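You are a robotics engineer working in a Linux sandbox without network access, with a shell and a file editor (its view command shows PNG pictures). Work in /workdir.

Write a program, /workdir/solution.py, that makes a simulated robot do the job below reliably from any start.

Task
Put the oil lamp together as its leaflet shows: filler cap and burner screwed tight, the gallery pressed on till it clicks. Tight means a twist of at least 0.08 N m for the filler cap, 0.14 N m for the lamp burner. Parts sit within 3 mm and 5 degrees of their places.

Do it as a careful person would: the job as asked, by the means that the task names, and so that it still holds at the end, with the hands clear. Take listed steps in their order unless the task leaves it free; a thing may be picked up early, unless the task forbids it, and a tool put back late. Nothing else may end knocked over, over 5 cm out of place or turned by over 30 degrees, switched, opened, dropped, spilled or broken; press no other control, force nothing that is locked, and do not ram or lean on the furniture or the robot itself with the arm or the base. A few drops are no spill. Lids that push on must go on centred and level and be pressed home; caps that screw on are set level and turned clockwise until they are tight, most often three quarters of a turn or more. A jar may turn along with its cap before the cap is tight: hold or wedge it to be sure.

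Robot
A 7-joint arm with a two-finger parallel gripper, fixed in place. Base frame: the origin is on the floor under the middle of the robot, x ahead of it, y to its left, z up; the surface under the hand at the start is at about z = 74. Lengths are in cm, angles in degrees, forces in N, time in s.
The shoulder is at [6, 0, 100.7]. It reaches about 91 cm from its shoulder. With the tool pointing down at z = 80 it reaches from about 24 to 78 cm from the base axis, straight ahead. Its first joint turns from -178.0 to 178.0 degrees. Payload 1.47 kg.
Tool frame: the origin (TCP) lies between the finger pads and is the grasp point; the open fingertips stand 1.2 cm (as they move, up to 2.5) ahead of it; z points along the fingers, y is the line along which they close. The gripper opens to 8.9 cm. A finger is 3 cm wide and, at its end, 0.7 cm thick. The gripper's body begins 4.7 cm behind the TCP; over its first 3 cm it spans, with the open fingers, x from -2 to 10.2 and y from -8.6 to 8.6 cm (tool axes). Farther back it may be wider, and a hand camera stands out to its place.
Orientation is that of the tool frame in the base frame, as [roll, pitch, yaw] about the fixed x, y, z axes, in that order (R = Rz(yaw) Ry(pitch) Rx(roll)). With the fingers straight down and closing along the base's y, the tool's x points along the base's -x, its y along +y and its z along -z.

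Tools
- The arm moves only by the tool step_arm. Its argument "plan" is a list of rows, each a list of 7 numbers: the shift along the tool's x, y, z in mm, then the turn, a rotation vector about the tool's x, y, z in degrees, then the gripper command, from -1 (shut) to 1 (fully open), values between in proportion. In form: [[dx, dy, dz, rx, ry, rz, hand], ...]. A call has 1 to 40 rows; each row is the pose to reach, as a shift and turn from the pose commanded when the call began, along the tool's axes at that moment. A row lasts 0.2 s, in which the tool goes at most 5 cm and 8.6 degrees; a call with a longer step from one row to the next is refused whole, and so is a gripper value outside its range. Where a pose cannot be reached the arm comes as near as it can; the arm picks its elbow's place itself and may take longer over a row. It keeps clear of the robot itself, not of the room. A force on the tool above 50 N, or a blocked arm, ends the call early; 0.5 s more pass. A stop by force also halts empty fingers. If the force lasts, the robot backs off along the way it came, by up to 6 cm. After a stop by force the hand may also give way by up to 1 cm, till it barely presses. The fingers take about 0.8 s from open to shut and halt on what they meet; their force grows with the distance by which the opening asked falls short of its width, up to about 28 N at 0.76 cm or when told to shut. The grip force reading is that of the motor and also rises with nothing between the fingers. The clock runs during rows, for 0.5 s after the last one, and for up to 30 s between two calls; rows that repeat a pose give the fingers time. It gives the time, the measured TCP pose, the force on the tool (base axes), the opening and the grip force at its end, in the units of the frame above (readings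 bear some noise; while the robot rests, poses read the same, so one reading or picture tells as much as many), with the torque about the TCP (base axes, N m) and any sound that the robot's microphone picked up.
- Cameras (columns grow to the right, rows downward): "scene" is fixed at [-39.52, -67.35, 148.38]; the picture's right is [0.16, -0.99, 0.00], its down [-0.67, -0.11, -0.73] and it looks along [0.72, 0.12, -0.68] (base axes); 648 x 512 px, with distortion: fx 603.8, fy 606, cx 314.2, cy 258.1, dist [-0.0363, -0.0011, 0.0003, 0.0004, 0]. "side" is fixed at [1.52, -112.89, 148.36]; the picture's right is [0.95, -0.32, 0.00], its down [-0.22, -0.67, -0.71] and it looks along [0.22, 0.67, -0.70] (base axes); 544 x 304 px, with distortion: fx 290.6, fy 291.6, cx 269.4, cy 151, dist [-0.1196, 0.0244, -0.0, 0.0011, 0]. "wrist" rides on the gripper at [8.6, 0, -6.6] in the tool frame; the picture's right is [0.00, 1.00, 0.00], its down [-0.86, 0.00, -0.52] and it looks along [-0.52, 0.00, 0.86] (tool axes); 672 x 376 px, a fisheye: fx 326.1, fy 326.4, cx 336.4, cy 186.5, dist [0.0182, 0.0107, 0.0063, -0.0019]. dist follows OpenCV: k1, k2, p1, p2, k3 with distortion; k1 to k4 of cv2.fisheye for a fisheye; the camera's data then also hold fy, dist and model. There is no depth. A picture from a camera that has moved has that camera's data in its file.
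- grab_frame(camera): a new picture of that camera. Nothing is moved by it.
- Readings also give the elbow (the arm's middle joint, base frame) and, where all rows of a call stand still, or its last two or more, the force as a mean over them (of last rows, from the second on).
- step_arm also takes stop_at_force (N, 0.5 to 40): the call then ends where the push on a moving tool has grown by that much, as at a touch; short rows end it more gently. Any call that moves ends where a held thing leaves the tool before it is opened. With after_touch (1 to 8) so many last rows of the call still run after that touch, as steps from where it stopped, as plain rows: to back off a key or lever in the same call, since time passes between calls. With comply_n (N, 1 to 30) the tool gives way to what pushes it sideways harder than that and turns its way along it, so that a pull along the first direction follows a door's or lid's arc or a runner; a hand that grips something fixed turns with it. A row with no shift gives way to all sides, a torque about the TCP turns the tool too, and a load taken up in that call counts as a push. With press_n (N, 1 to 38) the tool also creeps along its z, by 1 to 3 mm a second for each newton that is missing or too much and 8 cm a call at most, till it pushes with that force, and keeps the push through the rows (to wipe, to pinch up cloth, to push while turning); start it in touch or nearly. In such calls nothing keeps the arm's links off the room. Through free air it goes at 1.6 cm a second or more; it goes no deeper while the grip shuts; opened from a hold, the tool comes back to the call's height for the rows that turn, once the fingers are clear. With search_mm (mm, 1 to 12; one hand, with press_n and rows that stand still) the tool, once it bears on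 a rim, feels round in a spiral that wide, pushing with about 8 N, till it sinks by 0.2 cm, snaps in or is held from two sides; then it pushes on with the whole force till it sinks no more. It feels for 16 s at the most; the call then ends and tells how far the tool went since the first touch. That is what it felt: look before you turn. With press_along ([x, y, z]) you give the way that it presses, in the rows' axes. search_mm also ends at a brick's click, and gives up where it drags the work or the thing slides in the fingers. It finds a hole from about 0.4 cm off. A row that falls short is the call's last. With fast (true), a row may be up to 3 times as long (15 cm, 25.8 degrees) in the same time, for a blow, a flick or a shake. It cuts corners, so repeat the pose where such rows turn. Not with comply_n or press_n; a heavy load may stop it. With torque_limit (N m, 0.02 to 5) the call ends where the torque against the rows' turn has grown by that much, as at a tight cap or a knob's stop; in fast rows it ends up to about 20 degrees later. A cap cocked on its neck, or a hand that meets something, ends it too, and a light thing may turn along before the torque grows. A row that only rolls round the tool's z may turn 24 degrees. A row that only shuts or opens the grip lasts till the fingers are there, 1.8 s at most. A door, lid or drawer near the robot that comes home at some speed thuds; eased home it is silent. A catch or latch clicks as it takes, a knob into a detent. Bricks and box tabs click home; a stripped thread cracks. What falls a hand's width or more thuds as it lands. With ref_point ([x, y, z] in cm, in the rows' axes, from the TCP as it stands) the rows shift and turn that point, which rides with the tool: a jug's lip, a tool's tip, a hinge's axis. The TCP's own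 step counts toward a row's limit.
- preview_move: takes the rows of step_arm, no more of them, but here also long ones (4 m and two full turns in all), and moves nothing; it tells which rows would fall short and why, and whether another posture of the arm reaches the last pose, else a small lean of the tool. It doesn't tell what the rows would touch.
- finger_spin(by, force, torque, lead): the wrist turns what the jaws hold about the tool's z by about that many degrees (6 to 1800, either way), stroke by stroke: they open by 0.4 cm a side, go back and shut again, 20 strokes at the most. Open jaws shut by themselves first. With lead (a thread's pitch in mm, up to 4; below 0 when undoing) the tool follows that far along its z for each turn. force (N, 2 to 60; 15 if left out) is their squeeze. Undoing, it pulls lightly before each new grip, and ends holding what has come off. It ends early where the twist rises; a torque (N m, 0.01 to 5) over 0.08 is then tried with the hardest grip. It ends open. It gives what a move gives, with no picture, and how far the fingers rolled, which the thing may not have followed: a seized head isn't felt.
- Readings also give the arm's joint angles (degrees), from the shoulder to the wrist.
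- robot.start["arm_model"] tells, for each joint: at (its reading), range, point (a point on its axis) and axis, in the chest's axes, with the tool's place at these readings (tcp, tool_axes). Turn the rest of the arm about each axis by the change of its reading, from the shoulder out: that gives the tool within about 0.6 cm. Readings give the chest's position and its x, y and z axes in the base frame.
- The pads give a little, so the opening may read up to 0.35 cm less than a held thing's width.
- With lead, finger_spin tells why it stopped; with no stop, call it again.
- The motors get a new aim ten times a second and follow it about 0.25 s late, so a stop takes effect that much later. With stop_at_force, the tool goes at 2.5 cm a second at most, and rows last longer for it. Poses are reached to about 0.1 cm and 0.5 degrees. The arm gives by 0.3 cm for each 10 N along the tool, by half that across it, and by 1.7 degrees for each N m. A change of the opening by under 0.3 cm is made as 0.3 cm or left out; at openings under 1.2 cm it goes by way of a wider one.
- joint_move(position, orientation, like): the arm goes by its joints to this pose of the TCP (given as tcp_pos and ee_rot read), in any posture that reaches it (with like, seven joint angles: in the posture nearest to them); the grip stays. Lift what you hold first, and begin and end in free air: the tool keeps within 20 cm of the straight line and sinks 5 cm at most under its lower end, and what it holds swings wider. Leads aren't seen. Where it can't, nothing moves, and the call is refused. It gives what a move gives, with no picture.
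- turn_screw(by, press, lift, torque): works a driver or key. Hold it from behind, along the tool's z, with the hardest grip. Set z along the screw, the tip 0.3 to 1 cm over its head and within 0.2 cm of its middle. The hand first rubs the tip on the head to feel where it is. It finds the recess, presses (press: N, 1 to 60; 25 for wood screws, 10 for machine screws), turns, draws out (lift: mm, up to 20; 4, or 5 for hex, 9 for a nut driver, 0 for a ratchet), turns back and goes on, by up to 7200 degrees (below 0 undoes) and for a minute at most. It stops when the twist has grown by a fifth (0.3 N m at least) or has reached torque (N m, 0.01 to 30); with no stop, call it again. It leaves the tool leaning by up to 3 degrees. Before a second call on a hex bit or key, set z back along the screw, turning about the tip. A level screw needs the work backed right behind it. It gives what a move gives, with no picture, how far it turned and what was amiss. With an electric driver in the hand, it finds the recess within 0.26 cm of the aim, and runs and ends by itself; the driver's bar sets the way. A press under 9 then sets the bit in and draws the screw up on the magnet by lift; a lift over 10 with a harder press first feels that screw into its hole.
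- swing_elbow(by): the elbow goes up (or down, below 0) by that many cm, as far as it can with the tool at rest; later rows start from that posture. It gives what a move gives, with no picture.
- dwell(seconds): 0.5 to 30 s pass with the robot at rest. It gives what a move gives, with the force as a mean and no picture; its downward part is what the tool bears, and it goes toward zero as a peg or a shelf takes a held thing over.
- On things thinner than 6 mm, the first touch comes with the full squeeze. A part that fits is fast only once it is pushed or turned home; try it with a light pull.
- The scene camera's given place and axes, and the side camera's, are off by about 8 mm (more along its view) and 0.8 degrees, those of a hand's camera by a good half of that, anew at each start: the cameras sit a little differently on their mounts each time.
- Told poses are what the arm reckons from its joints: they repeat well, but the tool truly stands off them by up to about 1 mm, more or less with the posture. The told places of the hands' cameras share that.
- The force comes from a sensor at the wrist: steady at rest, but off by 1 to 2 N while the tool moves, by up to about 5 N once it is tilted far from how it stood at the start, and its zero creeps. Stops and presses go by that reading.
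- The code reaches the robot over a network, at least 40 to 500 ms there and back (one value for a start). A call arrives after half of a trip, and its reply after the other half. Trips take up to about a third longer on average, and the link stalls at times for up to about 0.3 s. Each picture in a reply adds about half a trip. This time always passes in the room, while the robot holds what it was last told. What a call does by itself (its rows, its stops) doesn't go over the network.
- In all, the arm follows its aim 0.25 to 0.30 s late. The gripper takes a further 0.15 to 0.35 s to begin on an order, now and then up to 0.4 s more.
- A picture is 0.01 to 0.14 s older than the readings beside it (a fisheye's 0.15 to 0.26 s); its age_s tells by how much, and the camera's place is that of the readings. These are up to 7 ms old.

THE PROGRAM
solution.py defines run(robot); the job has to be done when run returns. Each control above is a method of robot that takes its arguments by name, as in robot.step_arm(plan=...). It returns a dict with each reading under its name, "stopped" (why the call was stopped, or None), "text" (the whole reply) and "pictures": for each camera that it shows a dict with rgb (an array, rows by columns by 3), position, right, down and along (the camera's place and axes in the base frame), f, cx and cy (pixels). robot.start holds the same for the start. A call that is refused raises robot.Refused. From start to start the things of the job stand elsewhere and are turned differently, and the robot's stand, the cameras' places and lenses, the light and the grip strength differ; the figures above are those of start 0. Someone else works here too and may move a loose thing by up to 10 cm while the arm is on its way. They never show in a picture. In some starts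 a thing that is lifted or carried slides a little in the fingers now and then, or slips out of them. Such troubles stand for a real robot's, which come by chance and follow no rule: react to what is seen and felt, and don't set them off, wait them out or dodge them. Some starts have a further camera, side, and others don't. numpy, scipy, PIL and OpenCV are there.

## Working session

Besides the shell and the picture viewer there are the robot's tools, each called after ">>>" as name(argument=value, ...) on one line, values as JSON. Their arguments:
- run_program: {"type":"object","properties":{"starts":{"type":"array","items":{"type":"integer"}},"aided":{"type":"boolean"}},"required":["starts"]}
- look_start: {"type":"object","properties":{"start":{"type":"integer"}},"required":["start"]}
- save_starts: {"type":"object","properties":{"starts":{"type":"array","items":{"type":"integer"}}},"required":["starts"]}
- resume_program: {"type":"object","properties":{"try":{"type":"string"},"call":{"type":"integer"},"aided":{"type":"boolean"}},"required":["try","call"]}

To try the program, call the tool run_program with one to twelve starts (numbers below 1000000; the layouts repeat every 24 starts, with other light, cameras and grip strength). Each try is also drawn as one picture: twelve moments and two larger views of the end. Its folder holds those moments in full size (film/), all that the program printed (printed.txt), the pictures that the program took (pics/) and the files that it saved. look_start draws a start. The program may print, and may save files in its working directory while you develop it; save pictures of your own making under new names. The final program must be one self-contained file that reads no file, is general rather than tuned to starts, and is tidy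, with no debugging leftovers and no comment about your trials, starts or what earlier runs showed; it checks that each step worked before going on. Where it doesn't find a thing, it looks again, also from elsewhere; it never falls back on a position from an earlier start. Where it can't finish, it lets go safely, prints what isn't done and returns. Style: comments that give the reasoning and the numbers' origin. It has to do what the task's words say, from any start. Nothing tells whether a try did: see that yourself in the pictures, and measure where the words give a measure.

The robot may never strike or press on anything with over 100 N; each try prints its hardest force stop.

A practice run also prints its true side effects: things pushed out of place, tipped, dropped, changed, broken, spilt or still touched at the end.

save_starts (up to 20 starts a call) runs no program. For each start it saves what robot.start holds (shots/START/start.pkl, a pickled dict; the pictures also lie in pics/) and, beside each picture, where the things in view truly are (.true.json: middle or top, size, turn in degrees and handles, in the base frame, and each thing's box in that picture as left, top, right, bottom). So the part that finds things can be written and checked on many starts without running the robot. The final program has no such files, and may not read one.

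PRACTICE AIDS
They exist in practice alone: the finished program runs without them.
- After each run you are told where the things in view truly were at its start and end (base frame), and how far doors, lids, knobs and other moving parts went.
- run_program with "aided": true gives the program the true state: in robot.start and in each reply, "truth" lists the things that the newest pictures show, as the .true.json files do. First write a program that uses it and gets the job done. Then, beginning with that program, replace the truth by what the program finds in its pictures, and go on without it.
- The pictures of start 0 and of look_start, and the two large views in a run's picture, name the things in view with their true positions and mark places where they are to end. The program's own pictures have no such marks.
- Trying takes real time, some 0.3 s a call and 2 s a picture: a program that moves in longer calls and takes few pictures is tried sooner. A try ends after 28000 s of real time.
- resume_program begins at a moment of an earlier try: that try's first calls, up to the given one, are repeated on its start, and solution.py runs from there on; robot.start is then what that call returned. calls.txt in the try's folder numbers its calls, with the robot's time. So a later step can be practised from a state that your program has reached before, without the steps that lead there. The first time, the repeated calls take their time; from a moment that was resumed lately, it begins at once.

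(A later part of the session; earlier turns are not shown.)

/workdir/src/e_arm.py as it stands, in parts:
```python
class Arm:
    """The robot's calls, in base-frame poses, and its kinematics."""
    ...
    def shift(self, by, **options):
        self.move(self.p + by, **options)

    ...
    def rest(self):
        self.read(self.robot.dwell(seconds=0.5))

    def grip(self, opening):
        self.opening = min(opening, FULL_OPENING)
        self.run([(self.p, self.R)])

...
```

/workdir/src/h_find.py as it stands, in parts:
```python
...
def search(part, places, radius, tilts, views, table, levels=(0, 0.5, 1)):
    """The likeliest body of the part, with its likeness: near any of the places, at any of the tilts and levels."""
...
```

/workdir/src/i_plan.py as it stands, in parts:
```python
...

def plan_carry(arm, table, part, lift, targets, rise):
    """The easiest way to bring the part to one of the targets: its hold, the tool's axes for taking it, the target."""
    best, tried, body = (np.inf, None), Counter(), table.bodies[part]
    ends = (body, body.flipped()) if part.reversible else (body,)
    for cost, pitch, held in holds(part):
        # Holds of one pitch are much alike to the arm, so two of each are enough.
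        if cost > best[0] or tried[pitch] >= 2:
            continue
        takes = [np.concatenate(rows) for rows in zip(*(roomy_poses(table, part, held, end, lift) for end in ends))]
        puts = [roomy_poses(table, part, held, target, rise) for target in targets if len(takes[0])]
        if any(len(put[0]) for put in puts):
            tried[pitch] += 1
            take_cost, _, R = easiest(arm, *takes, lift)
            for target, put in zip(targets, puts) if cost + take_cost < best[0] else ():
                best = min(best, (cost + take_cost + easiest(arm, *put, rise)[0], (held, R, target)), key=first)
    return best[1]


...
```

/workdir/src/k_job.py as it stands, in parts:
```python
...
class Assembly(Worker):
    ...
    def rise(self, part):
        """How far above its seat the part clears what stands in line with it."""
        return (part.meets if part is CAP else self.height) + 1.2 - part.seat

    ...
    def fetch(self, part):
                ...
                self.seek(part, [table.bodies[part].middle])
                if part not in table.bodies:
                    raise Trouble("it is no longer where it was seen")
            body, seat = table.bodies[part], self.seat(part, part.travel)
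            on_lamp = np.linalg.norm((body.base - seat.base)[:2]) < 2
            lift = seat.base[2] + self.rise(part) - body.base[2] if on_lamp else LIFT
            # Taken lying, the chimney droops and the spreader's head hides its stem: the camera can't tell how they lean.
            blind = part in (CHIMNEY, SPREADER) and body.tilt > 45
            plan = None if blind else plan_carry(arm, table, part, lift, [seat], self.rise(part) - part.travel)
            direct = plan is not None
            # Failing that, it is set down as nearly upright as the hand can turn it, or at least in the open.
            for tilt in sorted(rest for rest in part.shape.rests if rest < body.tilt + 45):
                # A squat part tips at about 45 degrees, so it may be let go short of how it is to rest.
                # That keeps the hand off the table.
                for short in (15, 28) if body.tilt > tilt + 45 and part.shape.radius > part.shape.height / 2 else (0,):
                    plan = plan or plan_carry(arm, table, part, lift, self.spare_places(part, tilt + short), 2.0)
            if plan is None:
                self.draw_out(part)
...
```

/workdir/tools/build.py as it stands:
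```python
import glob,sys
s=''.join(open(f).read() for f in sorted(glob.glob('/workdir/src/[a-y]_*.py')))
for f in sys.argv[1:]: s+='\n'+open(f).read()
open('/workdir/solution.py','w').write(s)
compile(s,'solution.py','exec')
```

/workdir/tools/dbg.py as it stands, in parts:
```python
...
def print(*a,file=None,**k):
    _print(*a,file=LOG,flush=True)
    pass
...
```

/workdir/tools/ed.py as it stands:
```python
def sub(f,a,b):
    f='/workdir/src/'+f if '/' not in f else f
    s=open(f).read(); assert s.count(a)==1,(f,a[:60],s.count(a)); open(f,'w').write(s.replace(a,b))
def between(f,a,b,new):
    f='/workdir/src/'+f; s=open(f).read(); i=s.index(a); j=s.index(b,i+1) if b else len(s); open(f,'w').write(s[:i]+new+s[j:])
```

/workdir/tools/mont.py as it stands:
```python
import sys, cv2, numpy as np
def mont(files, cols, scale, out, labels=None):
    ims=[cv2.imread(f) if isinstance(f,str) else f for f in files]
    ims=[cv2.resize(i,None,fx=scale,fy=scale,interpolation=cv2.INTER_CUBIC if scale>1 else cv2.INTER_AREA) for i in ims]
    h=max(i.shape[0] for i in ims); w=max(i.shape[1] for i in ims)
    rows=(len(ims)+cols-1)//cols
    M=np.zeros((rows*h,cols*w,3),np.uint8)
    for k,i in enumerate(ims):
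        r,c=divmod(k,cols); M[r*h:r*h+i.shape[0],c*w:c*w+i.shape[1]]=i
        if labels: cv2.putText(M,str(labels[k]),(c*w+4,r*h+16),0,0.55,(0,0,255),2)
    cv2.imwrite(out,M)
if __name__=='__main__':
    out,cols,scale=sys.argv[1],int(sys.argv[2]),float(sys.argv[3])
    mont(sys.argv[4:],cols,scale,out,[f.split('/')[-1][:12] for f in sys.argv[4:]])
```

View /workdir/v/a.png

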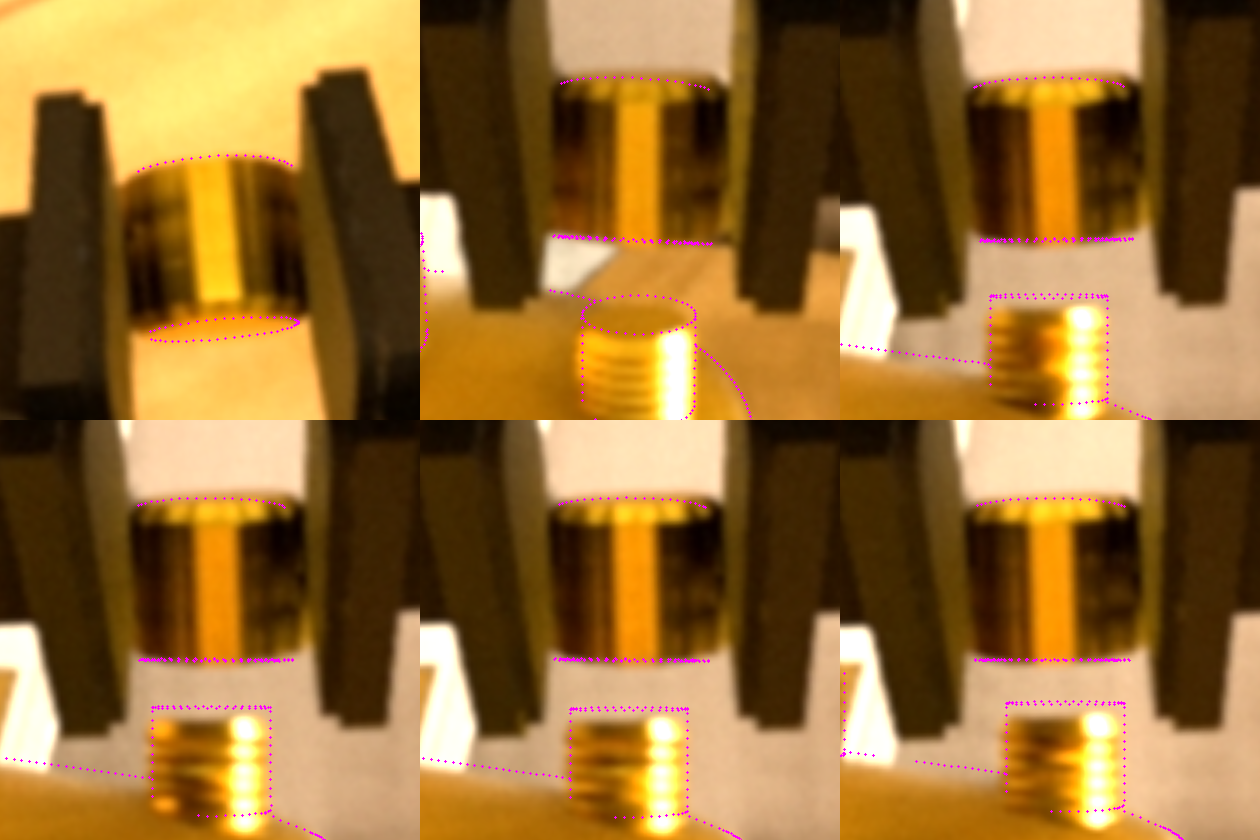

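```bash
cd /workdir; sed -n 80,228p src/c_vision.py; grep -n "def edges" -A48 src/b_shape.py; ls /tmp/*.py tools/
```

```text
    @cached_property
    def lines(self):
        """Cosine and sine of twice the direction of edges, scaled by how far they stand out from texture."""
        tint = unit(self.image + 10).astype(np.float32)
        changes = []
        for order in ((1, 0), (0, 1)):
            change = cv2.Sobel(self.image, cv2.CV_32F, *order, scale=1 / 8) / self.light[..., None]
            brighter = (change * tint).sum(2, keepdims=True) * tint
            changes.append(brighter + HUE_WEIGHT * (change - brighter))
        x, y = changes
        xx, yy, xy = (x * x).sum(2), (y * y).sum(2), (x * y).sum(2)
        field = np.dstack([xx - yy, 2 * xy]) / (xx + yy + FAINT_EDGE ** 2)[..., None]
        return blur(field, 0.8) - 0.7 * blur(field, 4)

    def outline(self, body, others=(), gap=3.0):
        """Visible edge points of a body: in space, in the picture, and their normals there."""
        points, tangents = body.edges(self.eye, gap * self.pixel_size(body.middle))
        keep = self.shows(self.project(points))
        keep[keep] = ~self.hidden(points[keep], others)
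        return self.trace(points[keep], tangents[keep])

    def trace(self, points, tangents):
        pixels = self.project(points)
        return points, pixels, unit(self.project(points + 0.01 * tangents) - pixels)[:, ::-1] * [1, -1]

    def hidden(self, points, bodies):
        hidden = np.zeros(len(points), bool)
        for body in bodies:
            if not body.shape.clear:
                hidden |= body.hides(points, self.eye)
        return hidden

    def agreement(self, pixels, normals):
        """For each point: about 0.5 where an edge runs across its normal, 0 on plain or cluttered ground."""
        x, y = normals.T
        found = sample(self.lines, pixels)
        return found[..., 0] * (x * x - y * y) + found[..., 1] * 2 * x * y

    def find_edges(self, pixels, normals, reach):
        """Along each normal, the offset in pixels of the likeliest edge, and how far to trust it."""
        steps = np.arange(-2 * np.ceil(reach) - 4, 2 * np.ceil(reach) + 5) / 2
        lines = pixels[:, None] + normals[:, None] * steps[:, None]
        beside = normals[:, None, ::-1] * [1.2, -1.2]
        colours = sum(sample(self.image, lines + k * beside) for k in (-1, 0, 1)) / 3
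        change = colours[:, 2:] - colours[:, :-2]
        brighter = (change * unit(colours[:, 1:-1] + 10)).sum(2)
        strength = np.sqrt(brighter ** 2 + HUE_WEIGHT ** 2 * np.maximum((change ** 2).sum(2) - brighter ** 2, 0))
        strength /= sample(self.light, pixels[:, None])
        a, b, c = strength[:, :-2], strength[:, 1:-1], strength[:, 2:]
        offsets = steps[2:-2] + 0.25 * (a - c) / np.minimum(a - 2 * b + c, -1e-9)
        trust = b * b / (b * b + FAINT_EDGE ** 2)
        merit = np.where((b >= a) & (b > c), trust * b ** 0.3 * np.exp(-(steps[2:-2] / reach) ** 2), 0)
        best = np.arange(len(pixels)), merit.argmax(1)
        found = merit[best] > 0
        return np.where(found, offsets[best], 0), trust[best] * found

    def equations(self, points, pixels, normals, reach):
        """For edge points: their pixels of offset for each cm along x, y and z, the offsets found, and weights."""
        if len(points) == 0:
            return np.zeros((0, 3)), np.zeros(0), np.zeros(0)
        offsets, trust = self.find_edges(pixels, normals, reach)
        moved = self.project(points[:, None] + 0.01 * np.eye(3))
        lever = ((moved - pixels[:, None]) * normals[:, None]).sum(2) / 0.01
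        # Neighbouring edge points err alike, so all together count as no more than 40 that are good to a pixel.
        return lever, offsets, trust / (1 + (offsets / (0.45 * reach)) ** 2) * min(1, 40 / len(points))


def blur(image, sigma):
    return cv2.GaussianBlur(image, (0, 0), sigma)


def sample(image, pixels):
    """The image at an array of pixel places."""
    grid = np.asarray(pixels, np.float32).reshape(-1, max(pixels.shape[-2], 1), 2)
    if not grid.size:
        return np.zeros(pixels.shape[:-1] + image.shape[2:])
    values = cv2.remap(image, grid, None, cv2.INTER_LINEAR, borderMode=cv2.BORDER_REPLICATE)
    return values.reshape(pixels.shape[:-1] + image.shape[2:])


def without(bodies, *left_out):
    return [body for body in bodies if all(body is not other for other in left_out)]


def fit(bodies, views, others=(), slack=(1, 1, 1, 20, 20), axes=np.eye(3), reaches=(5, 3, 2, 2), pivot=None):
    """Move bodies as one till their edges meet those in the views.

    `slack` is how far they may be off: cm along the columns of `axes`, then degrees about the first two,
    laid through the pivot or else the middle.
    """
    prior = np.diag(1 / np.r_[slack[:3], np.radians(slack[3:])] ** 2)
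    total = np.zeros(5)
    for reach in reaches:
        normal, right, middle = prior.copy(), -prior @ total, bodies[0].middle if pivot is None else pivot
        for view, body in product(views, bodies):
            points, pixels, normals = view.outline(body, [*others, *without(bodies, body)])
            lever, offsets, weights = view.equations(points, pixels, normals, reach)
            rows = np.c_[lever @ axes, np.cross(points - middle, lever) @ axes[:, :2]]
            normal += rows.T @ (rows * weights[:, None])
            right += rows.T @ (offsets * weights)
        step = np.linalg.solve(normal, right)
        total += step
        rotation = Rotation.from_rotvec(axes[:, :2] @ step[3:]).as_matrix()
        bodies = [body.moved(rotation, middle - rotation @ middle + axes @ step[:3]) for body in bodies]
    return bodies


def scan(bodies, shifts, views, others=()):
    """How well the views' edges bear out the bodies, for each of these shifts of them."""
    total, count = np.zeros(len(shifts)), 20
    for view, body in product(views, bodies):
        gap = 3.0 if len(shifts) == 1 else 2.5 + body.shape.bound
        points, _, normals = view.outline(body, [*others, *without(bodies, body)], gap)
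        total += view.agreement(view.project(points + shifts[:, None]), normals).sum(1)
        count += len(points)
    return total / count


def support(bodies, views, others=()):
    return scan(bodies, np.zeros((1, 3)), views, others)[0]


def calibrate(mount, bodies, views, reaches, with_pads):
    """Fit the hand camera's mount together with the places of upright bodies, the first of them on the table.

    The mount's error turns with the hand and the bodies don't, which tells the two apart.
    The finger pads, close to the lens, then tell a shift of the camera from a turn.
    """
    prior = np.diag(1 / np.r_[0.35, 0.35, 0.6, np.radians([0.4] * 3), 5, 5, 0.3, [5] * (3 * len(bodies) - 3)] ** 2)
    for reach in reaches:
        normal, right = prior.copy(), -prior[:, :9] @ np.r_[mount, 0, 0, bodies[0].base[2] - TABLE]
        for view, k in product(views, range(-with_pads, len(bodies))):
            traced = view.outline(bodies[k], without(bodies, bodies[k])) if k >= 0 else view.trace(*view.pads)
            lever, offsets, weights = view.equations(*traced, reach if k >= 0 else 1.5 * reach)
            rows = np.zeros((len(lever), len(prior)))
            rows[:, :6] = -np.c_[lever @ view.axes.T, np.cross(traced[0] - view.eye, lever) @ view.axes.T]
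            if k >= 0:
                rows[:, 6 + 3 * k:9 + 3 * k] = lever
            else:
                # The pads show the same in every view, so they mustn't count anew each time.
                weights = weights / 5
            normal += rows.T @ (rows * weights[:, None])
            right += rows.T @ (offsets * weights)
        step = np.linalg.solve(normal, right)
        mount = mount + step[:6]
        bodies = [body.moved(np.eye(3), shift) for body, shift in zip(bodies, step[6:].reshape(-1, 3))]
        for view in views:
            view.correct(mount)
    return mount, bodies
81:    def edges(self, eye, gap):
82-        """Points on the rims and contours that the eye sees, and their tangents."""
83-        far, bearing = np.hypot(eye[0], eye[1]) + 1e-6, np.arctan2(eye[1], eye[0])
84-        # A rim shows where one of its two faces turns away, or where it is a sharp crease.
85-        k, share = spread(np.ceil(2 * np.pi * self.outline[:, 0] / gap))
86-        phi, rz = share * 2 * np.pi, self.outline[k]
87-        sight = np.stack([far * np.cos(phi) - rz[:, 0], eye[2] - rz[:, 1]], 1)
88-        a, b = (self.normals[k] * sight).sum(1), (self.before[k] * sight).sum(1)
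89-        keep = (a * b < 0) | (self.sharp[k] & ((a > 0) | self.clear))
90-        phi = phi[keep] + bearing
91-        points, tangents = [spun(rz[keep], phi)], [np.c_[-np.sin(phi), np.cos(phi), 0 * phi]]
92-        # A wall's contour lies where the line of sight grazes it.
93-        k, share = spread(np.round(np.linalg.norm(self.sides, axis=1) / gap))
94-        rz, n = self.outline[k] + self.sides[k] * share[:, None], self.normals[k]
95-        cosine = (n[:, 0] * rz[:, 0] - n[:, 1] * (eye[2] - rz[:, 1])) / (n[:, 0] * far + 1e-9)
96-        keep = (np.abs(cosine) < 1) & (n[:, 0] > 0.05)
97-        for sign in (1, -1):
98-            phi = bearing + sign * np.arccos(cosine[keep])
99-            points.append(spun(rz[keep], phi))
100-            tangents.append(spun(unit(self.sides[k[keep]]), phi))
101-        points, tangents = np.concatenate(points), np.concatenate(tangents)
102-        seen = np.ones(len(points), bool) if self.clear else ~self.hides(points, eye)
103-        return points[seen], tangents[seen]
104-
105-
106-class Body:
107-    """A shape at a place: the middle of its underside, and the direction of its axis."""
108-
109-    def __init__(self, shape, base, axis=UP):
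110-        self.shape, self.base, self.axis = shape, np.array(base, float), unit(axis)
111-        self.frame = swing(UP, self.axis)
112-
113-    def at(self, height):
114-        return self.base + self.axis * height
115-
116-    @property
117-    def middle(self):
118-        return self.at(self.shape.height / 2)
119-
120-    @property
121-    def tilt(self):
122-        return angle(self.axis, UP)
123-
124-    def moved(self, rotation, shift):
125-        return Body(self.shape, rotation @ self.base + shift, rotation @ self.axis)
126-
127-    def flipped(self):
128-        return Body(self.shape, self.at(self.shape.height), -self.axis)
129-
--
142:    def edges(self, eye, gap):
143-        points, tangents = self.shape.edges(self.local(eye), gap)
144-        return points @ self.frame.T + self.base, tangents @ self.frame.T
/tmp/a.py
/tmp/b.py
/tmp/e.py
/tmp/e1.py
/tmp/e2.py
/tmp/e3.py
/tmp/e4.py
/tmp/e5.py
/tmp/e6.py
/tmp/e7.py
/tmp/k.py
/tmp/r.py
/tmp/r1.py
/tmp/r2.py
/tmp/r3.py
/tmp/r4.py
/tmp/r5.py
/tmp/r6.py
/tmp/r7.py
/tmp/r8.py
/tmp/t.py
/tmp/t1.py
/tmp/x.py

tools/:
base.py
bias.py
bias2.py
build.py
dbg.py
det.py
det1.py
det2.py
dev.py
ed.py
fit0.py
fit1.py
geo.py
held.py
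held2.py
kin.py
lay.py
lg.sh
low.py
mont.py
mp.py
nl.py
ov.py
pitch.py
rests.py
show.py
shp.py
slides.py
slides2.py
sp.py
t1.py
t2.py
t3.py
t4.py
t5.py
t6.py
t7.py
tr.py
x1.py
x2.py
x3.py
x4.py
x5.py
x6.py
x7.py
x8.py
xlib.py
```

```bash
cd /workdir; ls -lt tools | head -8; cat tools/slides2.py; cat tools/dev.py; sed -n 1,80p src/b_shape.py
```

```text
total 188
-rw-r--r-- 1 agent agent 3256 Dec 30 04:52 dbg.py
-rw-r--r-- 1 agent agent 2938 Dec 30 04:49 held.py
-rw-r--r-- 1 agent agent  640 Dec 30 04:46 held2.py
-rw-r--r-- 1 agent agent  548 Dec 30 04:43 nl.py
-rw-r--r-- 1 agent agent 1309 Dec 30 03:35 rests.py
-rw-r--r-- 1 agent agent  701 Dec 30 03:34 pitch.py
-rw-r--r-- 1 agent agent  912 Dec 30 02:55 mp.py
exec(open('/workdir/tools/ov.py').read().replace("__name__=='__main__'","False"))
KEY={'filler cap':'filler cap','wick':'tube wick','burner':'lamp burner','shade ring':'shade ring','gallery':'chimney gallery','flame spreader':'flame spreader','chimney':'lamp chimney','shade':'lamp shade','dust cover':'dust cover'}
np.set_printoptions(precision=2)
n=0
for run in [os.path.basename(os.path.dirname(f)) for a in sys.argv[1:] for f in sorted(glob.glob(f'/workdir/runs/{a}*/log.pkl'))]:
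    L=getlog(run); prev=None
    for s in L['shots']:
        m=[x for x in s['marks'] if x[0] in('held','hover')]
        if not m or KEY.get(m[0][1]) not in s['truth']: continue
        tag,name=m[0][:2]; t=s['truth'][KEY[name]]; c=np.array(t['centre'])
        if tag=='hover': prev=None; z0=c[2]; t0=t['tilt']; continue
        loc=(c-s['p'])@s['R']; b=Body(PARTS[name].shape,*m[0][2:])
        if prev is None:
            n+=1
            if abs(c[2]-z0-4)>0.25 or abs(t['tilt']-t0)>3: print(run,s['n'],name,'lift',round(c[2]-z0-4,2),t0,t['tilt'],'err',b.middle-c,round(b.tilt))
        elif np.linalg.norm(loc-prev)>0.22: print(run,s['n'],name,'carry',loc-prev,tp,t['tilt'],'err',b.middle-c,round(b.tilt))
        prev=loc; tp=t['tilt']
print(n,'grips')
import sys,pickle,glob,json,os,time
sys.path.insert(0,'/workdir/tools')
from mont import mont
for f in sorted(glob.glob('/workdir/src/[a-y]_*.py')): exec(compile(open(f).read(),f,'exec'))
np.set_printoptions(precision=3,suppress=True,linewidth=170)
def crop(view,bodies,c,half,n=400,others=(),draw=True):
    d=unit(c-view.eye); r=unit(np.cross(d,UP)); up=np.cross(r,d)
    u,v=np.meshgrid(np.linspace(-half,half,n),np.linspace(half,-half,n))
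    im=cv2.remap(view.image[:,:,::-1].copy(),view.project(c+u[...,None]*r+v[...,None]*up).astype(np.float32),None,cv2.INTER_CUBIC)
    im=np.clip(im*min(2.0,120/im.mean()),0,255).astype(np.uint8)
    for b in bodies if draw else []:
        P,_,_=view.outline(b,[o for o in list(bodies)+list(others) if o is not b],gap=2.5); con=np.ones(len(P))
        q=P-view.eye; q=view.eye+q*(np.linalg.norm(c-view.eye)/(q@d))[:,None]-c
        for x,y,k in zip((q@r+half)/2/half*(n-1),(half-q@up)/2/half*(n-1),con): cv2.circle(im,(int(round(x)),int(round(y))),1,(255,0,255) if k else (255,255,0),-1)
    return im
def load(run):
    d=pickle.load(open(f'/workdir/runs/{run}/survey.pkl','rb')); d['T']={n.split()[-1] if 'board' not in n and 'leaflet' not in n else n:t for n,t in d['truth'].items()}; return d
def mkview(s,mount=np.zeros(6)):
    v=View(s['pic'],mount)
    v.add_fingers(s['p'],s['R'],s['w'])
    return v
RUNS=sorted(os.path.basename(os.path.dirname(f)) for f in glob.glob('/workdir/runs/02[01]_*/survey.pkl'))


def spread(counts):
    """For items with these counts: each item's index that often, and even shares between 0 and 1."""
    counts = counts.astype(int)
    index = np.repeat(np.arange(len(counts)), counts)
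    return index, (np.arange(len(index)) - (np.cumsum(counts) - counts)[index] + 0.5) / counts[index]


def spun(rz, phi):
    return np.stack([rz[:, 0] * np.cos(phi), rz[:, 0] * np.sin(phi), rz[:, 1]], 1)


class Shape:
    """A turned part: closed outlines of (radius, height), counterclockwise."""

    CELL, HALO = 0.04, 4.0

    def __init__(self, *loops, clear=False):
        loops = [np.array(loop, float) for loop in loops]
        self.outline, self.clear = np.concatenate(loops), clear
        self.radius, self.height = self.outline.max(0)
        self.bound = np.hypot(self.radius, self.height / 2)
        sides = [np.roll(loop, -1, 0) - loop for loop in loops]
        self.sides = np.concatenate(sides)
        self.normals = unit(self.sides[:, ::-1] * [1, -1])
        self.before = unit(np.concatenate([np.roll(s, 1, 0) for s in sides])[:, ::-1] * [1, -1])
        self.sharp = (self.normals * self.before).sum(1) < np.cos(np.radians(50))
        # The tilts at which it can rest on level ground: on a wide side of its hull.
        hull = cv2.convexHull(np.r_[self.outline, self.outline * [-1, 1]].astype(np.float32))[:, 0]
        faces = np.roll(hull, -1, 0) - hull
        wide = faces[(faces[:, 1] >= 0) & (np.linalg.norm(faces, axis=1) > 0.22 * self.height)]
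        self.rests = {round(tilt) for tilt in np.degrees(np.arctan2(wide[:, 1], wide[:, 0]))}
        # A table of the signed distance to the part, over radius and height.
        solid = np.zeros([int(size / self.CELL) for size in (self.height + 2 * self.HALO, self.radius + self.HALO)], np.uint8)
        for loop in loops:
            cv2.fillPoly(solid, [np.round((loop + [0, self.HALO]) / self.CELL).astype(np.int32)], 1)
        outside, inside = (cv2.distanceTransform(m, cv2.DIST_L2, cv2.DIST_MASK_PRECISE) for m in (1 - solid, solid))
        self.gaps = (outside - inside + solid) * self.CELL

    def distance(self, points):
        """Signed distance from points in the part's own frame, up to HALO."""
        rows, columns = self.gaps.shape
        row = np.clip((points[..., 2] + self.HALO) / self.CELL + 0.5, 0, rows - 1).astype(int)
        column = np.minimum(np.hypot(points[..., 0], points[..., 1]) / self.CELL + 0.5, columns - 1).astype(int)
        return self.gaps[row, column]

    def covers(self, radii):
        """Whether the standing part, seen from above, covers these radii."""
        return np.interp(radii, np.arange(self.gaps.shape[1]) * self.CELL, self.gaps.min(0)) < 0.2

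    def skin(self, gap):
        """Points about `gap` apart on the part's surface."""
        k, share = spread(np.ceil(np.linalg.norm(self.sides, axis=1) / gap))
        rz = np.r_[self.outline, self.outline[k] + self.sides[k] * share[:, None]]
        k, share = spread(np.ceil(2 * np.pi * rz[:, 0] / gap))
        return spun(rz[k], 2 * np.pi * share)

    def hides(self, points, eye):
        """Which points the part hides from the eye, all in the part's own frame."""
        rays = unit(eye - points)
        middle = np.array([0, 0, self.height / 2]) - points
        miss = (middle ** 2).sum(1) - np.maximum((middle * rays).sum(1), 0) ** 2
        near = np.flatnonzero(miss < self.bound ** 2)
        (x, y, z), (dx, dy, dz) = points[near].T[..., None], rays[near].T[..., None]
        # Each side of the outline sweeps a cone, which a ray meets at the roots of a quadratic.
        (nr, nz), (r0, z0) = self.normals.T, self.outline.T
        level, climb = nr * r0 + nz * (z0 - z), -nz * dz
        a = nr ** 2 * (dx * dx + dy * dy) - climb ** 2
        b = nr ** 2 * (x * dx + y * dy) - level * climb
        square = b * b - a * (nr ** 2 * (x * x + y * y) - level ** 2)
        hidden = np.zeros(len(points), bool)
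        for sign in (1, -1):
            t = (sign * np.sqrt(np.maximum(square, 0)) - b) / (a + 1e-12)
            dr, dh = np.hypot(x + t * dx, y + t * dy) - r0, z + t * dz - z0
            share = (dr * self.sides[:, 0] + dh * self.sides[:, 1]) / (self.sides ** 2).sum(1)
            on_side = (np.abs(dr * nr + dh * nz) < 1e-3) & (share >= 0) & (share <= 1)
            hidden[near] |= (on_side & (t > 0.25) & (t < np.linalg.norm(eye - points[near], axis=1)[:, None])).any(1)
        return hidden
```

```bash
cd /workdir; cat tools/held.py tools/held2.py; grep -h "plan cap" runs/03[0-9]*/log.txt runs/04*/log.txt | awk '{print $5,$6}' | sort | uniq -c; for f in runs/03*/log.txt; do if grep -q "plan cap True -[2-9]" $f; then echo $f $(grep -c "lower cap" $f); fi; done
```

```text
exec(open('/workdir/tools/ov.py').read().replace("__name__=='__main__'","False"))
import collections
KEY={'filler cap':'filler cap','wick':'tube wick','burner':'lamp burner','shade ring':'shade ring','gallery':'chimney gallery','flame spreader':'flame spreader','chimney':'lamp chimney','shade':'lamp shade','dust cover':'dust cover'}
def track(body,R,view,others,slack,p):
    down = unit(R[:, 1] * R[2, 1] - UP)
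    axes = np.c_[np.cross(R[:, 1], down), R[:, 1], down]
    lever=R[:,1]*((body.middle-p)@R[:,1]); pads=body.middle-lever
    def fitted(start, slack):
        found = fit([start], [view], others, slack, axes, (4, 3, 2, 2),pads)[0]
        return support([found], [view], others), found
    res=[fitted(body,s) for s in slack]
    if body.shape.clear: return [r[1] for r in res]*3
    shifts = np.stack(np.meshgrid([-0.2, 0, 0.2], 0, np.arange(0, 1.6, 0.1)), -1).reshape(-1, 3) @ axes.T
    swivels = [turn(R[:, 1], degrees) for degrees in range(-28, 29, 4)]
    if body.shape is RING.shape: swivels=[turn(R[:, 1], a)@turn(np.cross(UP,lever),d) for a in range(-28,29,4) for d in (0,4,8,12)]
    found = [slide(body.moved(swivel, pads - swivel @ pads), shifts, [view], others) for swivel in swivels]
    slid = max((fitted(start, (0.01, 0.06, 0.2, 1.5, 5)) for _, start in sorted(found, key=first)[-3:]), key=first)
    return [slid[1] if slid[0] > (k if np.linalg.norm(st.middle - body.middle) < 0.22 else 0.95) * sc else st for k in (1.15,1.3,1.5) for sc,st in res]
SL=[(0.2,0.06,0.01,1.5,4),(0.1,0.06,0.08,1,1.5),(0.06,0.06,0.06,1,1.5)]
out=[]
runs=sorted(r.split('/')[-2] for r in glob.glob('/workdir/runs/03[578]_*/log.pkl'))[int(sys.argv[1])::2]
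for run in runs:
    L=pickle.load(open(f'/workdir/runs/{run}/log.pkl','rb')); hover=None
    for s in L['shots']:
        for tag,name,b,ax in s['marks']:
            if tag=='hover': hover=Body(PARTS[name].shape,b,ax); anchor=None; k=0
            if tag=='held' and name in KEY and KEY[name] in s['truth']:
                part=PARTS[name]; R,p=s['R'],s['p']
                if anchor is None:
                    f=hover.moved(R.T,-R.T@(p-4*UP)); axis=f.axis*[1,0,1]; h=np.mean(part.grip[1:])
                    y=0 if part is not RING else np.sign(f.base[1])*6.77
                    anchor=Body(part.shape,f.at(h)*[1,0,1]+[0,y,0]-unit(axis)*h,axis)
                k+=1
                if k>6: continue
                v=mkview(s,L['mount']); others=[Body(PARTS[n].shape,*x) for n,x in s['bodies'].items() if n!=name]
                start=anchor.moved(R,p); res=track(start,R,v,others,SL,p); t=s['truth'][KEY[name]]
                out.append((run,s['n'],name,k,[(x.middle-t['centre'],x.tilt-t['tilt']) for x in [Body(part.shape,b,ax),start,*res]],hover.tilt))
                x=res[4]
                if np.linalg.norm(x.middle-start.middle)>0.25 or angle(x.axis,start.axis)>6: anchor=x.moved(R.T,-R.T@p)
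pickle.dump(out,open(f'/tmp/held{sys.argv[1]}.pkl','wb'))
import pickle,numpy as np
O=sum((pickle.load(open(f'/tmp/held{k}.pkl','rb')) for k in (0,1)),[])
print('cols: logged, anchor, variants; rms xy (clipped .4) *100 / rms tilt (clipped 8)')
for name in dict.fromkeys(o[2] for o in O):
  for up in (1,0):
    S=[o for o in O if o[2]==name and o[3]>1 and (o[5]<1)==up]
    if not S: continue
    e=np.array([[min(np.linalg.norm(x[0][:2]),.4) for x in o[4]] for o in S]); t=np.array([[min(abs(x[1]),8) for x in o[4]] for o in S])
    print(f'{name[-8:]:8s} {"up" if up else "tl"} {len(S):3d}',(np.sqrt((e**2).mean(0))*100).round().astype(int),'>.2:',(e>.2).sum(0),np.sqrt((t**2).mean(0)).round(1))
     15 False 150.00
      3 False 80.00
      4 False 90.00
     15 True -10.00
      4 True -30.00
      1 True -40.00
     17 True 0.00
     18 True 10.00
      6 True 20.00
      2 True 50.00
      4 True 70.00
runs/037_start138/log.txt 1
runs/037_start142/log.txt 2
```

```bash
cd /workdir; sed -n 440,456p runs/043_start132/calls.txt; cat > /tmp/probe.py <<'E'

def run(robot):
    import pickle
    np.set_printoptions(precision=2,suppress=True,linewidth=200)
    d=robot.dwell(seconds=0.5); robot.start={**robot.start,**d}
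    class A(Arm):
        def __init__(s,r): s.robot=r; s.opening=0; s.heard=''; s.read(d)
        def read(s,r):
            Arm.read(s,r); t=[t for t in r.get('truth') or [] if t['name']=='filler cap']
            print(s.p,s.width,s.force,s.stopped[:40],r.get('heard'),[(x['centre'],x['tilt']) for x in t])
    a=A(robot)
    def pic(n):
        r=robot.grab_frame(camera='wrist'); cv2.imwrite(f'probe{n}.png',r['pictures']['wrist']['rgb'][:,:,::-1]); print([(x['name'],x['centre'],x['tilt'],x.get('yaw')) for x in r['truth'] if x['name'] in('filler cap','lamp font')])
    pic(0); a.grip(3.47); pic(1); a.rest(); pic(2)
    for k in range(4): a.shift(-1.25*a.R[:,2],stride=1.0); pic(3+k)
E
python3 tools/build.py /tmp/probe.py; grep -h "lower cap" runs/03[78]*/log.txt | cut -c1-100 | head -40
```

```text
440 832.2 s joint_move
441 833.7 s joint_move
442 835.1 s dwell
443 835.4 s grab_frame
444 837.1 s step_arm
445 838.6 s step_arm
446 839.0 s grab_frame
447 840.7 s step_arm
448 842.6 s step_arm
449 844.0 s dwell
450 845.5 s step_arm
451 847.6 s step_arm
452 848.0 s grab_frame
453 850.2 s step_arm
454 853.2 s joint_move
455 856.0 s joint_move
456 857.4 s dwell
 63  112s lower cap e[ 0.08 -0.05  0.06] tilt 0/0 0.01 [ 0.3 -0.7  0.6] stopped in row 5: the force 
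102  202s lower cap e[ 0.07 -0.   -0.03] tilt 0/0 0.42 [-0.4  0.4 -0.3] stopped in row 4: the force 
 67  113s lower cap e[0.   0.04 0.05] tilt 0/0 -0.00 [-0.2  0.1 -0.1] stopped in row 5: the force on
 63  106s lower cap e[0.02 0.04 0.04] tilt 0/0 -0.01 [ 0.  -0.1  0.5] stopped in row 5: the force on
118  189s lower cap e[ 0.01 -0.03 -0.05] tilt 0/0 -0.00 [ 0.3 -0.3  0.3] stopped in row 5: the force
 65  132s lower cap e[-0.02  0.06  0.04] tilt 0/0 -0.01 [-0.1  0.   0.6] stopped in row 5: the force
 65  111s lower cap e[0.03 0.02 0.05] tilt 0/0 0.00 [0.3 0.1 0.6] stopped in row 5: the force on
 66  119s lower cap e[ 0.04 -0.22 -0.08] tilt 0/0 -0.03 [ 1.9 -0.7 -7. ] stopped in row 5: the force
117  198s lower cap e[ 0.12 -0.03  0.07] tilt 0/0 0.02 [0.5 0.3 0.3] stopped in row 5: the force on
195  358s lower cap e[ 0.27 -0.28 -0.04] tilt 0/1 0.51 [-0.9  0.1  1.5] stopped in row 4: the force 
113  271s lower cap e[ 0.03 -0.    0.03] tilt 0/0 0.58 [0.1 0.4 1.7] stopped in row 4: the force on
117  277s lower cap e[ 0.07 -0.   -0.05] tilt 0/0 0.00 [0.3 0.4 0.7] stopped in row 5: the force on
 65  116s lower cap e[ 0.03  0.05 -0.06] tilt 0/0 -0.01 [-0.3  0.1  0.2] stopped in row 5: the force
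 64  106s lower cap e[-0.07 -0.02  0.06] tilt 0/0 0.01 [-0.2 -0.3  0.5] stopped in row 6: the force 
 66  111s lower cap e[-0.    0.11  0.04] tilt 0/0 -0.01 [ 0.2 -0.3  0.7] stopped in row 5: the force
118  189s lower cap e[ 0.05 -0.01  0.02] tilt 0/0 -0.03 [-0.2  0.5  1. ] stopped in row 5: the force
102  202s lower cap e[-0.03  0.01 -0.05] tilt 0/0 -0.00 [ 0.2 -0.5  0.5] stopped in row 5: the force
 67  115s lower cap e[-0.05 -0.02  0.01] tilt 0/0 -0.04 [-0.1 -0.3  0.9] stopped in row 5: the force
 65  136s lower cap e[-0.1   0.03  0.06] tilt 0/0 0.01 [-0.4  0.1  0.6] stopped in row 5: the force 
 65  109s lower cap e[ 0.01 -0.01  0.03] tilt 0/0 -0.02 [-0.2  0.2  0.6] stopped in row 6: the force
 66  134s lower cap e[ 0.03 -0.13 -0.01] tilt 0/0 0.04 [ 0.4 -3.3 -4.8] stopped in row 4: the force 
 66  131s lower cap e[0.02 0.04 0.04] tilt 0/0 -0.01 [ 0.1 -0.7  0.8] stopped in row 5: the force on
 82  134s lower cap e[-0.07 -0.15  0.05] tilt 0/0 0.00 [-0.3  0.1  0.4] stopped in row 5: the force 
 67  132s lower cap e[ 0.03 -0.    0.05] tilt 0/0 0.00 [ 0.5 -0.1  0.6] stopped in row 5: the force 
 64  114s lower cap e[-0.04  0.09  0.01] tilt 0/0 -0.04 [-0.4 -0.2  0.4] stopped in row 5: the force
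```

>>> resume_program(try="038_start132", call=66, aided=true)

```text
start 132: the program ran to its end; ended at 149 s after 14 calls; force stops 0; side effects: none; picture: runs/044_start132/film.png
truly, at the start (base frame, cm): lamp font middle [68.3, -21.5, 80.8], turned -81.0 degrees; tube wick middle [52.9, 11.5, 77.0], turned -87.0 degrees; shade ring middle [73.0, 14.7, 75.9], turned 7.0 degrees; flame spreader middle [57.2, 13.8, 76.7], turned -62.0 degrees; lamp chimney middle [54.2, -57.5, 82.2], turned 98.0 degrees; lamp shade middle [67.1, -46.1, 79.5], turned 174.0 degrees; dust cover middle [54.6, -47.1, 76.4], turned -51.0 degrees; filler cap middle [61.7, 16.7, 75.9], turned -79.0 degrees; lamp burner middle [52.7, 2.7, 77.3], turned 83.0 degrees; chimney gallery middle [66.4, -0.8, 76.5], turned 42.0 degrees; burner board middle [64.5, 5.9, 75.3], turned -90.0 degrees
truly, at the end (base frame, cm): lamp font middle [68.2, -21.5, 80.8], turned -82.0 degrees; tube wick middle [52.9, 11.5, 77.0], turned -87.0 degrees; shade ring middle [73.0, 14.7, 75.9], turned 7.0 degrees; flame spreader middle [55.1, 7.0, 75.8], turned -30.0 degrees; lamp chimney middle [54.2, -57.5, 82.2], turned 98.0 degrees; lamp shade middle [67.1, -46.1, 79.5], turned 174.0 degrees; dust cover middle [54.6, -47.1, 76.4], turned -51.0 degrees; filler cap middle [69.2, -24.7, 83.3], turned 162.0 degrees; lamp burner middle [52.7, 2.7, 77.3], turned 83.0 degrees; chimney gallery middle [66.4, -0.8, 76.5], turned 42.0 degrees; shade board middle [60.4, -48.0, 74.5], turned -102.0 degrees; oil lamp leaflet middle [90.1, -52.4, 87.3], turned -85.0 degrees; burner board middle [64.5, 5.9, 75.3], turned -90.0 degrees; treat puzzle leaflet middle [91.9, 5.0, 87.3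], turned -90.0 degrees
[ 69.09 -26.33  85.92] 2.11 [-0.6 -0.2  2.6]  None [([69.0, -25.9, 84.0], 0)]
[('lamp font', [68.2, -21.5, 80.8], 0, -82.0), ('filler cap', [69.0, -25.9, 84.0], 0, -152.0)]
[ 69.1  -26.38  85.73] 3.47 [ 0.2 -0.5  0.1]  None [([69.2, -24.7, 83.3], 81)]
[('lamp font', [68.2, -21.5, 80.8], 0, -82.0), ('filler cap', [69.2, -24.7, 83.3], 81, 162.0)]
[ 69.11 -26.38  85.75] 3.47 [ 0.2 -0.3  0.2]  None [([69.2, -24.7, 83.3], 81)]
[('lamp font', [68.2, -21.5, 80.8], 0, -82.0), ('filler cap', [69.2, -24.7, 83.3], 81, 162.0)]
[ 69.15 -26.39  87.  ] 3.47 [0.3 0.  0.3]  None [([69.2, -24.7, 83.3], 81)]
[('lamp font', [68.2, -21.5, 80.8], 0, -82.0), ('filler cap', [69.2, -24.7, 83.3], 81, 162.0)]
[ 69.12 -26.41  88.34] 3.47 [ 0.3 -0.4 -0.1]  None [([69.2, -24.7, 83.3], 81)]
[('lamp font', [68.2, -21.5, 80.8], 0, -82.0), ('filler cap', [69.2, -24.7, 83.3], 81, 162.0)]
[ 69.12 -26.4   89.5 ] 3.47 [ 0.2 -0.4  0.1]  None [([69.2, -24.7, 83.3], 81)]
[('lamp font', [68.2, -21.5, 80.8], 0, -82.0), ('filler cap', [69.2, -24.7, 83.3], 81, 162.0)]
[ 69.09 -26.38  90.81] 3.47 [ 0.2 -0.2  0.2]  None [([69.2, -24.7, 83.3], 81)]
[('lamp font', [68.2, -21.5, 80.8], 0, -82.0), ('filler cap', [69.2, -24.7, 83.3], 81, 162.0)]
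```

>>> resume_program(try="043_start132", call=449, aided=true)

```text
start 132: the program ran to its end; ended at 854 s after 14 calls; force stops 0; side effects: none; picture: runs/045_start132/film.png
truly, at the start (base frame, cm): lamp font middle [68.3, -21.5, 80.8], turned -81.0 degrees; tube wick middle [52.9, 11.5, 77.0], turned -87.0 degrees; shade ring middle [73.0, 14.7, 75.9], turned 7.0 degrees; flame spreader middle [57.2, 13.8, 76.7], turned -62.0 degrees; lamp chimney middle [54.2, -57.5, 82.2], turned 98.0 degrees; lamp shade middle [67.1, -46.1, 79.5], turned 174.0 degrees; dust cover middle [54.6, -47.1, 76.4], turned -51.0 degrees; filler cap middle [61.7, 16.7, 75.9], turned -79.0 degrees; lamp burner middle [52.7, 2.7, 77.3], turned 83.0 degrees; chimney gallery middle [66.4, -0.8, 76.5], turned 42.0 degrees; burner board middle [64.5, 5.9, 75.3], turned -90.0 degrees
truly, at the end (base frame, cm): lamp font middle [68.2, -21.6, 80.8], turned -81.0 degrees; tube wick middle [52.9, 11.5, 77.0], turned -87.0 degrees; shade ring middle [73.0, 14.7, 75.9], turned 7.0 degrees; flame spreader middle [55.1, 7.0, 75.8], turned -30.0 degrees; lamp chimney middle [54.2, -57.5, 82.2], turned 98.0 degrees; lamp shade middle [67.1, -46.1, 79.5], turned 174.0 degrees; dust cover middle [54.6, -47.1, 76.4], turned -51.0 degrees; filler cap middle [74.0, -34.5, 75.1], turned -49.0 degrees; lamp burner middle [52.7, 2.7, 77.3], turned 83.0 degrees; chimney gallery middle [66.4, -0.8, 76.5], turned 42.0 degrees; shade board middle [60.4, -48.0, 74.5], turned -102.0 degrees; oil lamp leaflet middle [90.1, -52.4, 87.3], turned -85.0 degrees; burner board middle [64.5, 5.9, 75.3], turned -90.0 degrees; treat puzzle leaflet middle [91.9, 5.0, 87.3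], turned -90.0 degrees
[ 67.77 -28.01  84.97] 0.0 [-0.1 -0.3  0.2]  None [([74.0, -34.5, 75.1], 90)]
[('lamp font', [68.2, -21.6, 80.8], 0, -81.0), ('filler cap', [74.0, -34.5, 75.1], 90, -49.0)]
[ 67.77 -28.02  84.96] 3.47 [-0.3 -0.2 -0.1]  None [([74.0, -34.5, 75.1], 90)]
[('lamp font', [68.2, -21.6, 80.8], 0, -81.0), ('filler cap', [74.0, -34.5, 75.1], 90, -49.0)]
[ 67.77 -28.02  84.97] 3.47 [-0.3 -0.2  0. ]  None [([74.0, -34.5, 75.1], 90)]
[('lamp font', [68.2, -21.6, 80.8], 0, -81.0), ('filler cap', [74.0, -34.5, 75.1], 90, -49.0)]
[ 67.51 -28.6   86.01] 3.47 [ 0.  -0.1  0.1]  None [([74.0, -34.5, 75.1], 90)]
[('lamp font', [68.2, -21.6, 80.8], 0, -81.0), ('filler cap', [74.0, -34.5, 75.1], 90, -49.0)]
[ 67.13 -29.2   86.97] 3.47 [-0.2  0.   0. ]  None [([74.0, -34.5, 75.1], 90)]
[('lamp font', [68.2, -21.6, 80.8], 0, -81.0), ('filler cap', [74.0, -34.5, 75.1], 90, -49.0)]
[ 66.8  -29.86  88.06] 3.47 [-0.3 -0.1  0.1]  None [([74.0, -34.5, 75.1], 90)]
[('lamp font', [68.2, -21.6, 80.8], 0, -81.0), ('filler cap', [74.0, -34.5, 75.1], 90, -49.0)]
[ 66.46 -30.45  89.1 ] 3.47 [ 0.1  0.1 -0.1]  None [([74.0, -34.5, 75.1], 90)]
[('lamp font', [68.2, -21.6, 80.8], 0, -81.0), ('filler cap', [74.0, -34.5, 75.1], 90, -49.0)]
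```

```bash
cd /workdir; cat tools/pitch.py; python3 - <<'E'
import glob,re,collections
S=collections.defaultdict(list)
for f in sorted(glob.glob('/workdir/runs/03[3-9]*/log.txt')+glob.glob('/workdir/runs/04[0-3]*/log.txt')):
    cur=None
    for l in open(f):
        m=re.search(r'plan (\w+) (True|False) (-?[\d.]+)',l)
        if m:
            cur=[0,''] 
            if m[2]=='True': S[m[1],round(float(m[3]))].append(cur)
        elif cur is not None and ' lower ' in l: cur[0]+=1
        elif cur is not None and re.match(r'[a-z ]+: ',l): cur[1]='!' ; cur=None
for k in sorted(S): print(k,len(S[k]),' '.join(f'{a}{b}' for a,b in S[k] if a!=1 or b))
E
```

```text
import glob,re,sys
for f in sorted(glob.glob('/workdir/runs/03[0-9]*/log.txt')+glob.glob('/workdir/runs/0[4-9][0-9]*/log.txt')):
    if f.split('/')[-2][:3]<sys.argv[1]: continue
    L=open(f).read().split('\n'); out=[]
    for i,l in enumerate(L):
        m=re.match(r' *(\d+) +\d+s plan (\w+) (True|False) (-?[\d.]+)',l)
        if m and (abs(float(m[4]))>25 or m[3]=='False'):
            n=0; tr=''
            for k in L[i+1:]:
                if ' plan ' in k: break
                if f'lower {m[2]}' in k: n+=1
                if re.match(r'[a-z]',k): tr='!'
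            out.append(f"{m[2]}{'' if m[3]=='True' else '(set)'}:{float(m[4]):.0f}x{n}{tr}")
    if out: print(f.split('/')[-2],*out)
('burner', -20) 3 
('burner', -10) 9 2 0!
('burner', 0) 31 2 0! 2
('burner', 10) 3 
('cap', -40) 1 2
('cap', -30) 4 0! 14! 1!
('cap', -10) 13 0!
('cap', 0) 14 0! 1!
('cap', 10) 13 
('cap', 20) 6 1! 0! 0! 0!
('cap', 50) 2 
('cap', 70) 2 2
('chimney', 0) 15 
('chimney', 10) 17 
('chimney', 20) 10 2 9 0! 4
('chimney', 50) 1 14!
('cover', 0) 12 2 3 3 5 7
('cover', 10) 29 0! 2 3 2
('gallery', 0) 6 
('gallery', 10) 41 0! 0! 0! 0!
('ring', 0) 52 2 2 0! 3! 0! 0! 0! 0! 3! 3 4 2 2 3 1!
('shade', 60) 41 4 3 12 2 4 0! 0! 14! 2 2 2 2 2 4 4
('shade', 70) 2 
('spreader', -70) 1 14!
('spreader', 0) 37 0!
('spreader', 10) 3 
('spreader', 60) 2 14!
('spreader', 70) 1 
('wick', -20) 2 0! 0!
('wick', 0) 38 0! 0! 0!
('wick', 10) 5 0!
('wick', 70) 6 0!
```

```bash
cd /workdir; export OMP_NUM_THREADS=1 OPENBLAS_NUM_THREADS=1
cat > /tmp/e1.py <<'E'
exec(open('/workdir/tools/ed.py').read())
sub('i_plan.py','def plan_carry(arm, table, part, lift, targets, rise):','def plan_carry(arm, table, part, lift, targets, rise, least_pitch=-180):')
sub('i_plan.py','if cost > best[0] or tried[pitch] >= 2:','if cost > best[0] or tried[pitch] >= 2 or pitch < least_pitch:')
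sub('k_job.py','''            plan = None if blind else plan_carry(arm, table, part, lift, [seat], self.rise(part) - part.travel)
''','''            # Under a pitch of -20 degrees the camera looks level at the lamp, and can't tell near from far.
            plan = None if blind else plan_carry(arm, table, part, lift, [seat], self.rise(part) - part.travel, -20)
''')
E
python3 /tmp/e1.py; python3 tools/build.py tools/dbg.py
```

```text
(no output)
```

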